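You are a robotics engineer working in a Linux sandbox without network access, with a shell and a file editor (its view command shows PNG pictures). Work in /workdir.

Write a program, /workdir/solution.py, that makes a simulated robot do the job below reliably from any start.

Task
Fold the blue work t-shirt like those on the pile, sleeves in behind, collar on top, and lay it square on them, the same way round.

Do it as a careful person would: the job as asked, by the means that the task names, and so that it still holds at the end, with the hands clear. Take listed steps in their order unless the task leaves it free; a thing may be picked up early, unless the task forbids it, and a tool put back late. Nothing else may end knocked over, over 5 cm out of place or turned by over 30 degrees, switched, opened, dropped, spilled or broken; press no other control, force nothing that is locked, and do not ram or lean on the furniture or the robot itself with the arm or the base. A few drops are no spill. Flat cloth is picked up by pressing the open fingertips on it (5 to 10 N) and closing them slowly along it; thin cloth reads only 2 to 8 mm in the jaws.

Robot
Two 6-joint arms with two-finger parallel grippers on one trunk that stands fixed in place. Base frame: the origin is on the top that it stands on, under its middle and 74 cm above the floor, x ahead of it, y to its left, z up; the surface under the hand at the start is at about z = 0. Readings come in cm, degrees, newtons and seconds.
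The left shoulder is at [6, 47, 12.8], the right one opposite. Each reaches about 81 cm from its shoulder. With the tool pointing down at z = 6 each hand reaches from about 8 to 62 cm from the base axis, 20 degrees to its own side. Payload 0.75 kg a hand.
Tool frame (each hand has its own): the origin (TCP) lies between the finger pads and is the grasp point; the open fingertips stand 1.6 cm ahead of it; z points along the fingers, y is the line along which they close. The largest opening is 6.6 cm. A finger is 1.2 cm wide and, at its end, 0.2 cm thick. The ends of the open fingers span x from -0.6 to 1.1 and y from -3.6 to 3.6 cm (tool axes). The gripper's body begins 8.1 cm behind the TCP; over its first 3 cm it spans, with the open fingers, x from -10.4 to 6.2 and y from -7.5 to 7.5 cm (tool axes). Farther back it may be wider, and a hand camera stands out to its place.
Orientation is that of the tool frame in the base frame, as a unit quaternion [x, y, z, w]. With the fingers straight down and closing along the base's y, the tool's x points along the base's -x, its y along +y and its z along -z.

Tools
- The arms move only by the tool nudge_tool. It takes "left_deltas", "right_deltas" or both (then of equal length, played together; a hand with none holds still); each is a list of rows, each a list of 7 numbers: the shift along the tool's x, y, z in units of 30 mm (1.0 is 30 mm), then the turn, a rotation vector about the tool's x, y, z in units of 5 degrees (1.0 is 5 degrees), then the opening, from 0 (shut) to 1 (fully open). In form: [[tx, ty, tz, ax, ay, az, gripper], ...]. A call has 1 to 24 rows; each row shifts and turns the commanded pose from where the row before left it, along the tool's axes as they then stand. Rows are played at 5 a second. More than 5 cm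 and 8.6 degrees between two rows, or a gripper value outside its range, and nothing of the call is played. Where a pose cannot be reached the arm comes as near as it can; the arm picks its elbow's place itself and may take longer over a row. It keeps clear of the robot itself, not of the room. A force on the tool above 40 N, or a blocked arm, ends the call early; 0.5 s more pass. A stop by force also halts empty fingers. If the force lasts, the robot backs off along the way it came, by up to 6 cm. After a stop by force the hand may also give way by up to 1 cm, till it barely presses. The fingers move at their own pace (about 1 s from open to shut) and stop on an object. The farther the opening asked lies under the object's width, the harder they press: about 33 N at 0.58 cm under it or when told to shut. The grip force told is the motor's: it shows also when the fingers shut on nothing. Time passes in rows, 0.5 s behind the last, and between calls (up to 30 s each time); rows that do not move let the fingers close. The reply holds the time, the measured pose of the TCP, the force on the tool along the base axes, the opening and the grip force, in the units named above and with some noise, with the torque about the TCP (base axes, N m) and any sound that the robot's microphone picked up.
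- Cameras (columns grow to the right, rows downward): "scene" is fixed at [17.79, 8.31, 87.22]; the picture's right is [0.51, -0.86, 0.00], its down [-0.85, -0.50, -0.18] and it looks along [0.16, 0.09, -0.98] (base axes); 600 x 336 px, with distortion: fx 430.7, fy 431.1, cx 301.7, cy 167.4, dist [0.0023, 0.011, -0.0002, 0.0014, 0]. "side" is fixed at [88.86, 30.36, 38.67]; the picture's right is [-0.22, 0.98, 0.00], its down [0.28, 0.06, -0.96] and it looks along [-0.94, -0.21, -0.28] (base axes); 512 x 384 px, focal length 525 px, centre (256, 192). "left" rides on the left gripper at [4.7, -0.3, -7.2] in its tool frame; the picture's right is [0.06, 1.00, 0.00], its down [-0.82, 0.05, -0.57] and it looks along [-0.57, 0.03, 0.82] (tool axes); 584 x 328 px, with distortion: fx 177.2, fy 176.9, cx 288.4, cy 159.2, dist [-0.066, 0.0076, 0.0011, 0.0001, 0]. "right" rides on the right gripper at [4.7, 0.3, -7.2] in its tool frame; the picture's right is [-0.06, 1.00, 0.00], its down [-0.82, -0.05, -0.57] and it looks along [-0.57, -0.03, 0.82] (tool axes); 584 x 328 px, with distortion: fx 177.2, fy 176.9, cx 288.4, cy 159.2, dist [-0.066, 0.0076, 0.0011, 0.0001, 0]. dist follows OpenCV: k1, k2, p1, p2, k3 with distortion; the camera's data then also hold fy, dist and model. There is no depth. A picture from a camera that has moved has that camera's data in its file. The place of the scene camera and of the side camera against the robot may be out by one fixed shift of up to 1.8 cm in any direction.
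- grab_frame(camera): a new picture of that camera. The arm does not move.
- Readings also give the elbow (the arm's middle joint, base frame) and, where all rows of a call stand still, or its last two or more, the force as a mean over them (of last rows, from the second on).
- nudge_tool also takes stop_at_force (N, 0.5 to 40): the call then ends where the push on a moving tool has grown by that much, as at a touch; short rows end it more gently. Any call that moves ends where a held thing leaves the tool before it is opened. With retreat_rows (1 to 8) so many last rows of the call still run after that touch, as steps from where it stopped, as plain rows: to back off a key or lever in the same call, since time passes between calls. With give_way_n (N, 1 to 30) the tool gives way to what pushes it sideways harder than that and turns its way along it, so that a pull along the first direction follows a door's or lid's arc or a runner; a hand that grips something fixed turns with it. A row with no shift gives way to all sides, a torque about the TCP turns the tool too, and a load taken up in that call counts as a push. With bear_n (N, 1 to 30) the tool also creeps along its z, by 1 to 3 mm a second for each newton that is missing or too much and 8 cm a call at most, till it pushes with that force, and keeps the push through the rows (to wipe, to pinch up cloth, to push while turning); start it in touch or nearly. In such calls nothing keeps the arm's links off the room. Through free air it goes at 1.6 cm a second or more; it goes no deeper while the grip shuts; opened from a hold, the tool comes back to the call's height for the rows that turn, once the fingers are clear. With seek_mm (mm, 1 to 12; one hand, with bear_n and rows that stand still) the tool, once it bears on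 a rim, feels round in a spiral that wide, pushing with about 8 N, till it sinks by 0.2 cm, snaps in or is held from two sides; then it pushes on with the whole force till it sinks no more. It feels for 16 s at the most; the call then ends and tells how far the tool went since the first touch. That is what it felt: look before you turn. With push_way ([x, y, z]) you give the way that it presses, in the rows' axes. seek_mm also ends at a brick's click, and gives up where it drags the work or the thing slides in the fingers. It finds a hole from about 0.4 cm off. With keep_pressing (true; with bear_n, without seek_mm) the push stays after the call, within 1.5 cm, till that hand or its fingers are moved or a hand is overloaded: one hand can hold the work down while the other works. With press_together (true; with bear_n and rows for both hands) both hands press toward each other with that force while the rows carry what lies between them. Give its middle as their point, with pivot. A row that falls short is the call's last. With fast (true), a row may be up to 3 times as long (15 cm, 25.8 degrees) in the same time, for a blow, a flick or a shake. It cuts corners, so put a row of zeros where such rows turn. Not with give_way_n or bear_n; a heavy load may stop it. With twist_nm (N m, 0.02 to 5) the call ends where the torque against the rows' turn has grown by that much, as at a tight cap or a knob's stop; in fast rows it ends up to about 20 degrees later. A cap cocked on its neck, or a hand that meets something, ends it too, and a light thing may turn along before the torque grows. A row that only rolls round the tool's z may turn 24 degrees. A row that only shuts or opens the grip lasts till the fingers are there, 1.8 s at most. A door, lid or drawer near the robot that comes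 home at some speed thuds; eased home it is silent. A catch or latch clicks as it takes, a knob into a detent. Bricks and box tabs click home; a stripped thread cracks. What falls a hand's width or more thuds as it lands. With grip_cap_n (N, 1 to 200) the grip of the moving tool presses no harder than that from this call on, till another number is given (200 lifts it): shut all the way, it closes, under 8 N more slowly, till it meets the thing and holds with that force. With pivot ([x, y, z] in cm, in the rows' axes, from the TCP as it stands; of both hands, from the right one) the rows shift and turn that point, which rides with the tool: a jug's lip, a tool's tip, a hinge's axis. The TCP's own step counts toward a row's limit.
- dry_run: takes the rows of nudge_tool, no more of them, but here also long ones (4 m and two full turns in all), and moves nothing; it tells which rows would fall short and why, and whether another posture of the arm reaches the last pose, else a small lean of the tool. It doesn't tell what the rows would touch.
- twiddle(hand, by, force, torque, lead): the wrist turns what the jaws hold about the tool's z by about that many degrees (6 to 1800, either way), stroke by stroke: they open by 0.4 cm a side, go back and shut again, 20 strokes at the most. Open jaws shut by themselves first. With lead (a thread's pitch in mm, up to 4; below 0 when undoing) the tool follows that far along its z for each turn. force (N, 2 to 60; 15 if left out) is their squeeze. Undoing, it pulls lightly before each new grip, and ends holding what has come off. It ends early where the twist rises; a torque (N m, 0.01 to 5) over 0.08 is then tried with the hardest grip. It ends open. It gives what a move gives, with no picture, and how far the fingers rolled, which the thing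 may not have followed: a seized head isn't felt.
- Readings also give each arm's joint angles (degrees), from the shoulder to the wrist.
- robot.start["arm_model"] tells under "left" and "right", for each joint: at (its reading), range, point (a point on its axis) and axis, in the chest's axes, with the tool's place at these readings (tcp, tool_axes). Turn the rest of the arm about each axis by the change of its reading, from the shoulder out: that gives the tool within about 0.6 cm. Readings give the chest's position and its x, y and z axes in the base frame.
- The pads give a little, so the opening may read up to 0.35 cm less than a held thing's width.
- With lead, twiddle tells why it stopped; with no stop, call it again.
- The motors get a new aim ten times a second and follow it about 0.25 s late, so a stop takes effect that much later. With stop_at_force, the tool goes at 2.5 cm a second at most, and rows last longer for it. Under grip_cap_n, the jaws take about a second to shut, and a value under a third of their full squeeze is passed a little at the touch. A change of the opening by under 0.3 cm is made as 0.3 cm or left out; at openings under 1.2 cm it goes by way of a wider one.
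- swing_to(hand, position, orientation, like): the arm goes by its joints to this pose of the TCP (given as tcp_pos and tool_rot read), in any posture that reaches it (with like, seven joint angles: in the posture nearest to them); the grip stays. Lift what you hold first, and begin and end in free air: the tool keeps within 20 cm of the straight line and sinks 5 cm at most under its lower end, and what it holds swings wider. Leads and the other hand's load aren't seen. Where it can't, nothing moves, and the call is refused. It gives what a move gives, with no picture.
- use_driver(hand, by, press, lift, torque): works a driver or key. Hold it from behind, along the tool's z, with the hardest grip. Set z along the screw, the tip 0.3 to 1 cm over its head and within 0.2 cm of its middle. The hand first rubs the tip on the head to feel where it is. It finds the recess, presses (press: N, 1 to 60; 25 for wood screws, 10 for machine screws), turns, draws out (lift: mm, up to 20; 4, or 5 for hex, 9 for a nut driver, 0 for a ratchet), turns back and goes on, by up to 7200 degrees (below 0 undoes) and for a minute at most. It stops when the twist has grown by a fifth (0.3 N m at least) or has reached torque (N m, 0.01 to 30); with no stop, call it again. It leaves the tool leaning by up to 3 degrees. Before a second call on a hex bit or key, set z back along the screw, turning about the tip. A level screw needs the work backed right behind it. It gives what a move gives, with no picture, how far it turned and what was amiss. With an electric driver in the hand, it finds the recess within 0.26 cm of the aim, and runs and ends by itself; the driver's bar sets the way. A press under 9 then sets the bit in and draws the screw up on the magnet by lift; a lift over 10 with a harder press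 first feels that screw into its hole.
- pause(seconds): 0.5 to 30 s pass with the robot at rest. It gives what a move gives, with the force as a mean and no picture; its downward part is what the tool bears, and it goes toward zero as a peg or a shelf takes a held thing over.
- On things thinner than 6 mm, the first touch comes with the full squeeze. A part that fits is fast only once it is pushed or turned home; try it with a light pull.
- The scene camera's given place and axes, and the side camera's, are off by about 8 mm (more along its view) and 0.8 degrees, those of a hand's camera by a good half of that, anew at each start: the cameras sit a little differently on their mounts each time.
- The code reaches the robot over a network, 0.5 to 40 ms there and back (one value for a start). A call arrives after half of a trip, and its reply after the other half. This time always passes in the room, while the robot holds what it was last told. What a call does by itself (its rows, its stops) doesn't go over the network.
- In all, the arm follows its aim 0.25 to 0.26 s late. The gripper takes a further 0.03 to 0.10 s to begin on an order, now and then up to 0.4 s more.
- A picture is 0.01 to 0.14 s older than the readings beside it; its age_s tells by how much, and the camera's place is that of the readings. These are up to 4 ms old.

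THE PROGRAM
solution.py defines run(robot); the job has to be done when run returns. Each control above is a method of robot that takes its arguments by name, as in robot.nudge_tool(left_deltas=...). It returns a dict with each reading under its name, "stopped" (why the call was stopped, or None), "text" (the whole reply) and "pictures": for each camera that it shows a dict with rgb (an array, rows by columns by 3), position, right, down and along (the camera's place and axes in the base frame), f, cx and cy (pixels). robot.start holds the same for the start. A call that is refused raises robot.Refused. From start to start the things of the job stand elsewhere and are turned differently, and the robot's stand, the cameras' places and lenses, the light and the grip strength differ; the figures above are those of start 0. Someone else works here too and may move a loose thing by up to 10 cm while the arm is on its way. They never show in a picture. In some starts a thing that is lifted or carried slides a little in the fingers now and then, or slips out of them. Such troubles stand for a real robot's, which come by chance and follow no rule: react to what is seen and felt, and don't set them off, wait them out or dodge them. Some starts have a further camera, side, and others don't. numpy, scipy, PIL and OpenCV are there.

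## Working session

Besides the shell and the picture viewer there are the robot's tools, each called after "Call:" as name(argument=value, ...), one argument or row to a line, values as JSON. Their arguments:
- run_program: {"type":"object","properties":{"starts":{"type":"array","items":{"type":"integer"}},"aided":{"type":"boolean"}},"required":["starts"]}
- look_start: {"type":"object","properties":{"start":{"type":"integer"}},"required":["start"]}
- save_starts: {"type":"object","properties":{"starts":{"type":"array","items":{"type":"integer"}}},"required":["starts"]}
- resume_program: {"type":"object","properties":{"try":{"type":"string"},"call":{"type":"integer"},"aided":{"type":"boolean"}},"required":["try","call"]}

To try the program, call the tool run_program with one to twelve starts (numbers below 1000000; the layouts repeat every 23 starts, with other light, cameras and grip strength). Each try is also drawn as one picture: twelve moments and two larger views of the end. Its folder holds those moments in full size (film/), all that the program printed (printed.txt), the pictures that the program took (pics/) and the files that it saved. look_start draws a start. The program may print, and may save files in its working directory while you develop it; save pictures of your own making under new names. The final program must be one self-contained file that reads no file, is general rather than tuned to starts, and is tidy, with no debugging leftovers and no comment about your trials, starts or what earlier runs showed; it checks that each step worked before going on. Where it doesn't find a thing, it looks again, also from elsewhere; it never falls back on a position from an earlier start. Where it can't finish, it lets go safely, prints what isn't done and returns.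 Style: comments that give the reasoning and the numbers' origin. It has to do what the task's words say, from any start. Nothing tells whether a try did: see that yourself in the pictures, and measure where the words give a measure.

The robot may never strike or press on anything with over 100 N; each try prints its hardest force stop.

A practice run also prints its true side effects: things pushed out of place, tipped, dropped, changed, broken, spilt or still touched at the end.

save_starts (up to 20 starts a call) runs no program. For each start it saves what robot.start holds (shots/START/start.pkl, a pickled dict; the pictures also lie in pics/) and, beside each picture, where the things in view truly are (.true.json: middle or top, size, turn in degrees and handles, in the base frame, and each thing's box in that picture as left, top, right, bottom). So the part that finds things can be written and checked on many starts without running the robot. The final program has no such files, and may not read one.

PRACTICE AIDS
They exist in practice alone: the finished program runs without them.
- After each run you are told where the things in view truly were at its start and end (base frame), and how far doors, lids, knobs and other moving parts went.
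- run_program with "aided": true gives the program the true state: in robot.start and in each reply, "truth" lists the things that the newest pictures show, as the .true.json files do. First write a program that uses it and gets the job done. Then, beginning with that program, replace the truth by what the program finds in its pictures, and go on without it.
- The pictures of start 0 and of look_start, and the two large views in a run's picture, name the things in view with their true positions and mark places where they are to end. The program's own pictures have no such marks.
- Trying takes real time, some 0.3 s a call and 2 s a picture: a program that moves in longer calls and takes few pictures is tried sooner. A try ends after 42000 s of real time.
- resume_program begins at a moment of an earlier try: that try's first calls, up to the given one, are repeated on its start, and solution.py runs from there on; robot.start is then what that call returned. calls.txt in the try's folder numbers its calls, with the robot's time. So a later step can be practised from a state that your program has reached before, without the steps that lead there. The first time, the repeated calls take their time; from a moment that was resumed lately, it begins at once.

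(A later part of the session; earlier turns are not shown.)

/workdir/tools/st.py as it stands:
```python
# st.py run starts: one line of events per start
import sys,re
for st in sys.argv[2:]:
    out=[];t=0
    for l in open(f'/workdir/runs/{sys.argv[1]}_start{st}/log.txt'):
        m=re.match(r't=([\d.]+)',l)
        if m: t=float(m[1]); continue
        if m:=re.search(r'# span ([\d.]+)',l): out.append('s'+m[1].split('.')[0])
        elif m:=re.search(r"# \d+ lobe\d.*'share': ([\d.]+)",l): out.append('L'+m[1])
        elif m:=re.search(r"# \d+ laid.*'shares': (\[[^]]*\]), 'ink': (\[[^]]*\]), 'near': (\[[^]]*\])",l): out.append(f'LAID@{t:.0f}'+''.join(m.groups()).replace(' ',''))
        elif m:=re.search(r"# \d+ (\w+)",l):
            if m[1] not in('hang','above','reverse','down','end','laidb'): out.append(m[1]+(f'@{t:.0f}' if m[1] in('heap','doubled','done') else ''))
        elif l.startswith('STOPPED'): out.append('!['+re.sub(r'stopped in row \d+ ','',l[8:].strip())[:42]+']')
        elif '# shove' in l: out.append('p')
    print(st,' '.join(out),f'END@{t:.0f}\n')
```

Call:
run_program(
  starts=[69,70,71,72,73,76,78,81,82,86,87,91],
  aided=true,
)

```text
start 69: the program ran to its end; ended at 248 s after 142 calls; force stops 0; side effects: none; picture: runs/025_start69/film.png
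truly, at the start (base frame, cm): blue work t-shirt middle [41.1, 7.0, 4.4], its own corners (two of the hem, then the upper outer ends) [[38.7, 0.5, 0.1], [48.7, 18.9, 0.8], [49.0, 8.7, 0.1], [46.2, 5.9, 0.1]], the middle of its top edge [50.9, 9.6, 0.1], 14% lying open; folded blue t-shirt middle [36.8, 60.7, 4.9], turned 93.0 degrees; folded blue t-shirt middle [35.8, 59.5, 2.9], turned 94.0 degrees; folded blue t-shirt middle [36.2, 60.4, 0.9], turned 92.0 degrees
truly, at the end (base frame, cm): blue work t-shirt middle [38.6, 59.2, 7.1], its own corners (two of the hem, then the upper outer ends) [[24.6, 54.9, 6.0], [23.8, 63.6, 6.0], [35.6, 55.7, 6.0], [33.5, 57.2, 6.0]], the middle of its top edge [20.7, 58.0, 6.1], 29% lying open; folded blue t-shirt middle [35.6, 59.8, 4.9], turned 93.0 degrees; folded blue t-shirt middle [34.7, 58.7, 2.9], turned 94.0 degrees; folded blue t-shirt middle [35.1, 59.4, 0.9], turned 92.0 degrees

start 70: the program ran to its end; ended at 331 s after 177 calls; force stops 0; side effects: tee pile was pushed out of place; work tee is still touched; picture: runs/025_start70/film.png
truly, at the start (base frame, cm): blue work t-shirt middle [34.8, -17.3, 4.4], its own corners (two of the hem, then the upper outer ends) [[36.8, -24.1, 0.1], [34.1, -3.2, 0.8], [40.3, -11.3, 0.1], [39.7, -15.2, 0.1]], the middle of its top edge [41.3, -9.6, 0.1], 14% lying open; folded blue t-shirt middle [33.1, 23.8, 4.9], turned 82.0 degrees; folded blue t-shirt middle [31.9, 24.0, 2.9], turned 84.0 degrees; folded blue t-shirt middle [32.6, 24.5, 0.9], turned 81.0 degrees
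truly, at the end (base frame, cm): blue work t-shirt middle [58.5, -1.3, -0.2], its own corners (two of the hem, then the upper outer ends) [[52.3, 25.5, 15.6], [56.6, 24.0, 9.0], [60.8, -19.7, -18.6], [59.6, -0.5, -21.5]], the middle of its top edge [58.4, -27.8, 0.2], 18% lying open; folded blue t-shirt middle [42.6, 51.3, 4.9], turned 83.0 degrees; folded blue t-shirt middle [41.3, 51.3, 2.9], turned 83.0 degrees; folded blue t-shirt middle [41.9, 51.5, 0.9], turned 81.0 degrees

start 71: the program ran to its end; ended at 369 s after 199 calls; force stops 1, the hardest at 48 N; side effects: tee pile was pushed out of place; picture: runs/025_start71/film.png
truly, at the start (base frame, cm): blue work t-shirt middle [21.3, 22.8, 4.4], its own corners (two of the hem, then the upper outer ends) [[23.9, 29.3, 0.1], [13.4, 11.1, 0.9], [13.3, 21.4, 0.1], [16.2, 24.1, 0.1]], the middle of its top edge [11.5, 20.5, 0.1], 14% lying open; folded blue t-shirt middle [30.1, -15.1, 4.9], turned -106.0 degrees; folded blue t-shirt middle [31.2, -14.7, 2.9], turned -105.0 degrees; folded blue t-shirt middle [30.5, -14.8, 0.9], turned -108.0 degrees
truly, at the end (base frame, cm): blue work t-shirt middle [35.4, -23.2, 7.7], its own corners (two of the hem, then the upper outer ends) [[38.9, -34.4, 6.0], [32.7, -34.9, 6.0], [37.1, -25.3, 7.9], [32.2, -28.1, 6.0]], the middle of its top edge [39.2, -38.0, 6.1], 26% lying open; folded blue t-shirt middle [36.3, -24.1, 4.9], turned -172.0 degrees

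start 72: the program ran to its end; ended at 301 s after 168 calls; force stops 1, the hardest at 40 N; side effects: tee pile was pushed out of place; picture: runs/025_start72/film.png
truly, at the start (base frame, cm): blue work t-shirt middle [23.5, 16.2, 4.4], its own corners (two of the hem, then the upper outer ends) [[25.0, 23.0, 0.1], [17.5, 3.4, 0.9], [15.8, 13.5, 0.1], [18.2, 16.6, 0.1]], the middle of its top edge [14.2, 12.4, 0.1], 14% lying open; folded blue t-shirt middle [31.0, -23.1, 4.9], turned -101.0 degrees; folded blue t-shirt middle [32.1, -23.2, 2.9], turned -100.0 degrees; folded blue t-shirt middle [31.4, -23.4, 0.9], turned -102.0 degrees
truly, at the end (base frame, cm): blue work t-shirt middle [30.6, 21.4, 1.0], its own corners (two of the hem, then the upper outer ends) [[55.3, 14.3, 0.2], [12.2, 3.7, 1.0], [15.2, 9.6, 0.5], [53.1, 27.3, 0.1]], the middle of its top edge [37.1, 4.0, 0.2], 45% lying open; folded blue t-shirt middle [43.4, -53.0, 4.9], turned -90.0 degrees; folded blue t-shirt middle [43.5, -53.0, 2.9], turned -93.0 degrees; folded blue t-shirt middle [42.9, -53.8, 0.9], turned -95.0 degrees

start 73: the program ran to its end; ended at 308 s after 149 calls; force stops 0; side effects: work tee is still touched; picture: runs/025_start73/film.png
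truly, at the start (base frame, cm): blue work t-shirt middle [40.3, 4.9, 4.4], its own corners (two of the hem, then the upper outer ends) [[41.0, -2.0, 0.1], [41.9, 19.0, 0.8], [46.7, 9.9, 0.1], [45.4, 6.1, 0.1]], the middle of its top edge [47.9, 11.5, 0.1], 14% lying open
truly, at the end (base frame, cm): blue work t-shirt middle [41.7, -9.2, 7.4], its own corners (two of the hem, then the upper outer ends) [[48.9, 17.2, 0.2], [45.7, 11.5, 0.9], [37.7, -18.1, 11.2], [38.6, -11.3, 18.0]], the middle of its top edge [33.9, -22.1, 1.6], 18% lying open; folded blue t-shirt middle [37.0, 54.0, 4.9], turned 95.0 degrees; folded blue t-shirt middle [36.0, 52.6, 2.9], turned 96.0 degrees; folded blue t-shirt middle [36.4, 53.6, 0.9], turned 93.0 degrees

start 76: the program ran to its end; ended at 333 s after 172 calls; force stops 0; side effects: tee pile was pushed out of place; picture: runs/025_start76/film.png
truly, at the start (base frame, cm): blue work t-shirt middle [35.7, -14.6, 4.4], its own corners (two of the hem, then the upper outer ends) [[37.1, -21.4, 0.1], [35.9, -0.4, 0.8], [41.6, -9.0, 0.1], [40.7, -12.8, 0.1]], the middle of its top edge [42.7, -7.3, 0.1], 14% lying open; folded blue t-shirt middle [35.5, 34.5, 4.9], turned 102.0 degrees; folded blue t-shirt middle [34.7, 33.7, 2.9], turned 103.0 degrees; folded blue t-shirt middle [35.1, 34.1, 0.9], turned 100.0 degrees
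truly, at the end (base frame, cm): blue work t-shirt middle [39.3, 23.0, 7.3], its own corners (two of the hem, then the upper outer ends) [[32.3, 34.9, 6.1], [44.0, 35.3, 6.8], [36.6, 25.1, 6.0], [29.4, 29.9, 6.6]], the middle of its top edge [39.3, 41.9, 6.0], 29% lying open; folded blue t-shirt middle [40.1, 25.7, 4.9], turned 2.0 degrees

start 78: the program ran to its end; ended at 367 s after 191 calls; force stops 0; side effects: tee pile was pushed out of place; picture: runs/025_start78/film.png
truly, at the start (base frame, cm): blue work t-shirt middle [36.6, -12.4, 4.4], its own corners (two of the hem, then the upper outer ends) [[37.0, -19.4, 0.1], [39.0, 1.5, 0.8], [43.3, -7.8, 0.1], [41.8, -11.5, 0.1]], the middle of its top edge [44.7, -6.3, 0.1], 14% lying open; folded blue t-shirt middle [30.0, 20.6, 4.9], turned 73.0 degrees; folded blue t-shirt middle [28.9, 20.1, 2.9], turned 74.0 degrees; folded blue t-shirt middle [29.7, 20.3, 0.9], turned 72.0 degrees
truly, at the end (base frame, cm): blue work t-shirt middle [33.1, -22.9, 0.8], its own corners (two of the hem, then the upper outer ends) [[15.0, -7.1, 0.2], [60.3, -17.8, 0.1], [56.0, -25.8, 1.0], [9.6, -9.2, 0.1]], the middle of its top edge [42.1, -7.0, 0.2], 48% lying open; folded blue t-shirt middle [38.4, 24.1, 0.9], turned 6.0 degrees; folded blue t-shirt middle [37.8, 24.6, 2.9], turned 7.0 degrees; folded blue t-shirt middle [38.2, 25.0, 4.9], turned 6.0 degrees

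start 81: the program ran to its end; ended at 258 s after 154 calls; force stops 1, the hardest at 50 N; side effects: none; picture: runs/025_start81/film.png
truly, at the start (base frame, cm): blue work t-shirt middle [24.9, 26.9, 4.4], its own corners (two of the hem, then the upper outer ends) [[23.2, 33.7, 0.1], [25.1, 12.8, 0.8], [19.2, 21.1, 0.1], [20.0, 25.0, 0.1]], the middle of its top edge [18.2, 19.4, 0.1], 13% lying open; folded blue t-shirt middle [27.1, -13.5, 4.9], turned -92.0 degrees; folded blue t-shirt middle [28.4, -13.0, 2.9], turned -91.0 degrees; folded blue t-shirt middle [27.8, -13.9, 0.9], turned -94.0 degrees
truly, at the end (base frame, cm): blue work t-shirt middle [24.6, -12.4, 7.2], its own corners (two of the hem, then the upper outer ends) [[35.0, -15.1, 6.0], [39.5, -22.6, 6.0], [27.6, -14.7, 6.8], [26.4, -17.2, 6.0]], the middle of its top edge [42.4, -14.8, 6.5], 27% lying open

start 82: the program ran to its end; ended at 315 s after 155 calls; force stops 0; side effects: tee pile was pushed out of place; work tee is still touched; picture: runs/025_start82/film.png
truly, at the start (base frame, cm): blue work t-shirt middle [40.6, -16.0, 4.4], its own corners (two of the hem, then the upper outer ends) [[41.9, -22.9, 0.1], [41.3, -1.9, 0.9], [46.7, -10.6, 0.1], [45.7, -14.4, 0.1]], the middle of its top edge [47.8, -8.9, 0.1], 14% lying open; folded blue t-shirt middle [34.8, 21.8, 4.9], turned 102.0 degrees; folded blue t-shirt middle [34.1, 21.0, 2.9], turned 103.0 degrees; folded blue t-shirt middle [34.4, 21.5, 0.9], turned 101.0 degrees
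truly, at the end (base frame, cm): blue work t-shirt middle [36.4, -1.9, 3.9], its own corners (two of the hem, then the upper outer ends) [[27.5, 9.4, 21.8], [20.2, -22.9, 1.1], [43.4, -29.6, 1.9], [26.8, 20.5, 3.6]], the middle of its top edge [42.8, 0.4, 0.8], 35% lying open

start 86: the program ran to its end; ended at 335 s after 185 calls; force stops 0; side effects: tee pile was pushed out of place; picture: runs/025_start86/film.png
truly, at the start (base frame, cm): blue work t-shirt middle [39.8, -12.8, 4.4], its own corners (two of the hem, then the upper outer ends) [[37.9, -19.5, 0.1], [46.6, -0.4, 0.8], [47.6, -10.6, 0.1], [45.0, -13.5, 0.1]], the middle of its top edge [49.4, -9.6, 0.1], 14% lying open; folded blue t-shirt middle [31.7, 23.7, 4.9], turned 98.0 degrees; folded blue t-shirt middle [30.9, 22.5, 2.9], turned 99.0 degrees; folded blue t-shirt middle [31.3, 22.9, 0.9], turned 96.0 degrees
truly, at the end (base frame, cm): blue work t-shirt middle [30.2, -5.2, 0.5], its own corners (two of the hem, then the upper outer ends) [[44.6, 32.3, 0.5], [14.6, 26.0, 0.5], [26.8, -23.2, 0.1], [62.9, -18.7, -2.4]], the middle of its top edge [30.2, -34.5, 0.2], 78% lying open; folded blue t-shirt middle [42.2, 52.9, 4.9], turned 86.0 degrees; folded blue t-shirt middle [39.9, 52.4, 2.9], turned 87.0 degrees; folded blue t-shirt middle [40.5, 53.2, 0.9], turned 86.0 degrees

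start 87: the program ran to its end; ended at 221 s after 137 calls; force stops 1, the hardest at 40 N; side effects: none; picture: runs/025_start87/film.png
truly, at the start (base frame, cm): blue work t-shirt middle [23.9, 25.2, 4.4], its own corners (two of the hem, then the upper outer ends) [[23.3, 32.1, 0.1], [22.2, 11.2, 0.8], [17.5, 20.3, 0.1], [18.8, 24.0, 0.1]], the middle of its top edge [16.2, 18.7, 0.1], 14% lying open; folded blue t-shirt middle [24.9, -21.7, 4.9], turned -94.0 degrees; folded blue t-shirt middle [26.2, -21.5, 2.9], turned -93.0 degrees; folded blue t-shirt middle [25.6, -22.4, 0.9], turned -95.0 degrees
truly, at the end (base frame, cm): blue work t-shirt middle [24.6, -19.7, 7.1], its own corners (two of the hem, then the upper outer ends) [[38.3, -19.2, 6.0], [39.6, -30.4, 6.5], [31.5, -29.6, 7.1], [24.1, -22.8, 6.0]], the middle of its top edge [41.9, -22.8, 6.3], 28% lying open

start 91: the program ran to its end; ended at 310 s after 165 calls; force stops 0; side effects: tee pile was pushed out of place; work tee is still touched; picture: runs/025_start91/film.png
truly, at the start (base frame, cm): blue work t-shirt middle [34.6, -17.4, 4.4], its own corners (two of the hem, then the upper outer ends) [[36.5, -24.1, 0.1], [33.6, -3.2, 0.8], [40.0, -11.3, 0.1], [39.4, -15.2, 0.1]], the middle of its top edge [40.9, -9.5, 0.1], 14% lying open; folded blue t-shirt middle [33.9, 20.2, 4.9], turned 77.0 degrees; folded blue t-shirt middle [32.7, 20.1, 2.9], turned 78.0 degrees; folded blue t-shirt middle [33.4, 20.3, 0.9], turned 76.0 degrees
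truly, at the end (base frame, cm): blue work t-shirt middle [39.0, -7.8, 3.7], its own corners (two of the hem, then the upper outer ends) [[50.8, 29.0, 2.1], [51.4, 13.9, 0.1], [45.9, -33.4, 0.2], [25.9, -9.9, 21.0]], the middle of its top edge [41.1, -33.5, 0.3], 29% lying open
```

```bash
cd /workdir; cp -r runs/025_start* keep/; sed -i "s/if m\[1\] not in('hang','above','reverse','down','end')/if m[1] not in('hang','above','reverse','down','end','laidb')/" tools/st.py; python3 tools/st.py 025 69 70 71 72 73 76 78 81 82 86 87 91
```

```text
69 heap@4 tail ![(right hand): the held thing left the tool] tail ![(right hand): the held thing left the tool] tail s75 L1.86 L0.0 s58 LAID@108[0.49,0.71][][-19.9,-22.5] LAID@108[1.0,1.0][-0.87,-18.18][-20.6,-21.6] tuck doubled@135 p p doubled@159 ready far far done@195 p p p p p final END@247

70 p heap@18 tail s69 L0.0 L0.0 sleeve tail s75 L2.0 L0.0 s60 LAID@118[1.0,1.0][-1.62,-17.09][-20.2,-21.1] tuck doubled@142 p p p doubled@174 ready ![a row fell short] p p p LAID@220[0.69,0.0][][-23.7,-23.9] heap@220 tail s72 L0.0 L0.0 sleeve tail tail s63 tail s75 L0.0 L0.0 sleeve ![the shirt has not come to lie flat in time] END@331

71 p p heap@29 tail s74 L1.87 L0.0 s55 other LAID@90[0.84,1.0][2.8,-16.47][-19.0,-21.5] tuck doubled@114 p p p doubled@144 ready ![a row fell short] p ![push (right hand): the force on the tool p] p p LAID@184[0.74,0.0][][-21.0,-21.6] heap@184 tail s76 L0.0 L1.91 s63 other s63 LAID@272[1.0,1.0][-0.34,-15.75][-20.1,-21.4] tuck doubled@294 p p doubled@315 ready far far far done@368 ![flaw the shirt is not square with the one ] END@368

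72 p p heap@27 tail s74 L0.0 L0.0 sleeve tail tail s64 tail s74 L1.95 L0.0 s55 other LAID@153[1.0,1.0][0.52,-23.75][-18.8,-19.2] side s55 other s62 LAID@197[0.97,0.97][-0.14,-16.57][-19.5,-20.6] tuck doubled@222 p p p doubled@250 ready ![(left hand): the force on the tool passed ] p p p p LAID@301[0.64,0.0][][-23.4,-23.4] ![the shirt has not come to lie flat in time] END@301

73 heap@4 tail s64 tail s68 ![(left hand): the held thing left the tool;] tail s64 tail s73 L0.0 L0.0 sleeve tail s74 L0.0 L0.0 sleeve tail s73 L0.0 L0.0 sleeve tail s69 L0.0 L0.0 sleeve tail s73 L0.0 L0.0 sleeve ![the shirt has not come to lie flat in time] END@308

76 p heap@15 tail s74 L0.0 L0.0 sleeve tail tail s69 L0.0 L0.0 sleeve tail s76 L1.87 L0.0 s63 other s57 LAID@187[0.88,0.88][5.54,-20.67][-14.9,-19.7] side s59 other s62 LAID@238[0.98,0.73][-0.53,-17.39][-20.2,-21.6] LAID@238[0.71,0.8][][-19.3,-23.6] tuck doubled@264 p p p doubled@296 ready far far done@332 END@332

78 p p heap@29 tail s74 L0.0 L0.0 sleeve tail s75 L1.82 L0.0 s63 LAID@134[1.0,1.0][-0.92,-16.58][-20.9,-22.6] tuck doubled@154 p p doubled@177 ready ![a row fell short] p p p LAID@224[0.66,0.0][][-23.7,-25.2] heap@224 tail s73 L0.0 L1.78 s62 other s62 LAID@308[1.0,1.0][-1.22,-16.12][-21.3,-23.1] tuck doubled@332 p p p doubled@363 ready ![a row fell short] END@367

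81 p p heap@29 tail s74 L1.9 L0.0 s55 LAID@88[0.97,1.0][-0.46,-17.66][-20.8,-22.0] tuck doubled@112 p p p doubled@144 ready far far far done@196 p p ![push (right hand): the force on the tool p] p p p p p final END@257

82 p p heap@25 tail tail s46 tail s74 L1.78 L0.0 s55 other s59 LAID@137[0.95,0.76][5.71,-18.88][-17.3,-20.6] LAID@137[0.4,0.76][][-19.1,-22.3] heap@137 tail s73 L0.0 L0.0 sleeve tail s75 L1.66 L0.0 s64 tail s75 L0.0 L0.0 sleeve tail s69 L0.0 L0.0 sleeve ![the shirt has not come to lie flat in time] END@316

86 p p heap@24 tail s74 L1.91 L0.0 s59 other s63 LAID@106[1.0,1.0][-0.35,-16.0][-20.0,-21.4] tuck doubled@125 p p p doubled@157 ready far far done@193 ![flaw the shirt is not square with the one ] p p p heap@250 tail tail s55 tail s74 L1.72 L0.0 s63 LAID@334[1.0,1.0][-0.45,-16.79][-15.8,-14.3] ![the shirt has not come to lie flat in time] END@334

87 p p heap@25 tail s74 L1.82 L0.0 s55 other LAID@90[0.98,1.0][-0.28,-17.0][-21.0,-23.3] tuck doubled@110 p p p doubled@137 ready far far done@172 p p p ![push (left hand): the force on the tool pa] p p final END@220

91 p p heap@28 tail s73 L1.81 L0.0 s55 other s60 LAID@109[0.98,1.0][-1.32,-16.96][-20.3,-21.2] tuck doubled@128 p p p doubled@160 ready ![a row fell short] p p p p LAID@218[0.62,0.0][][-24.1,-22.6] heap@218 tail s69 L0.0 L0.0 sleeve tail tail s68 L0.0 L0.0 sleeve ![the shirt has not come to lie flat in time] END@310
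```

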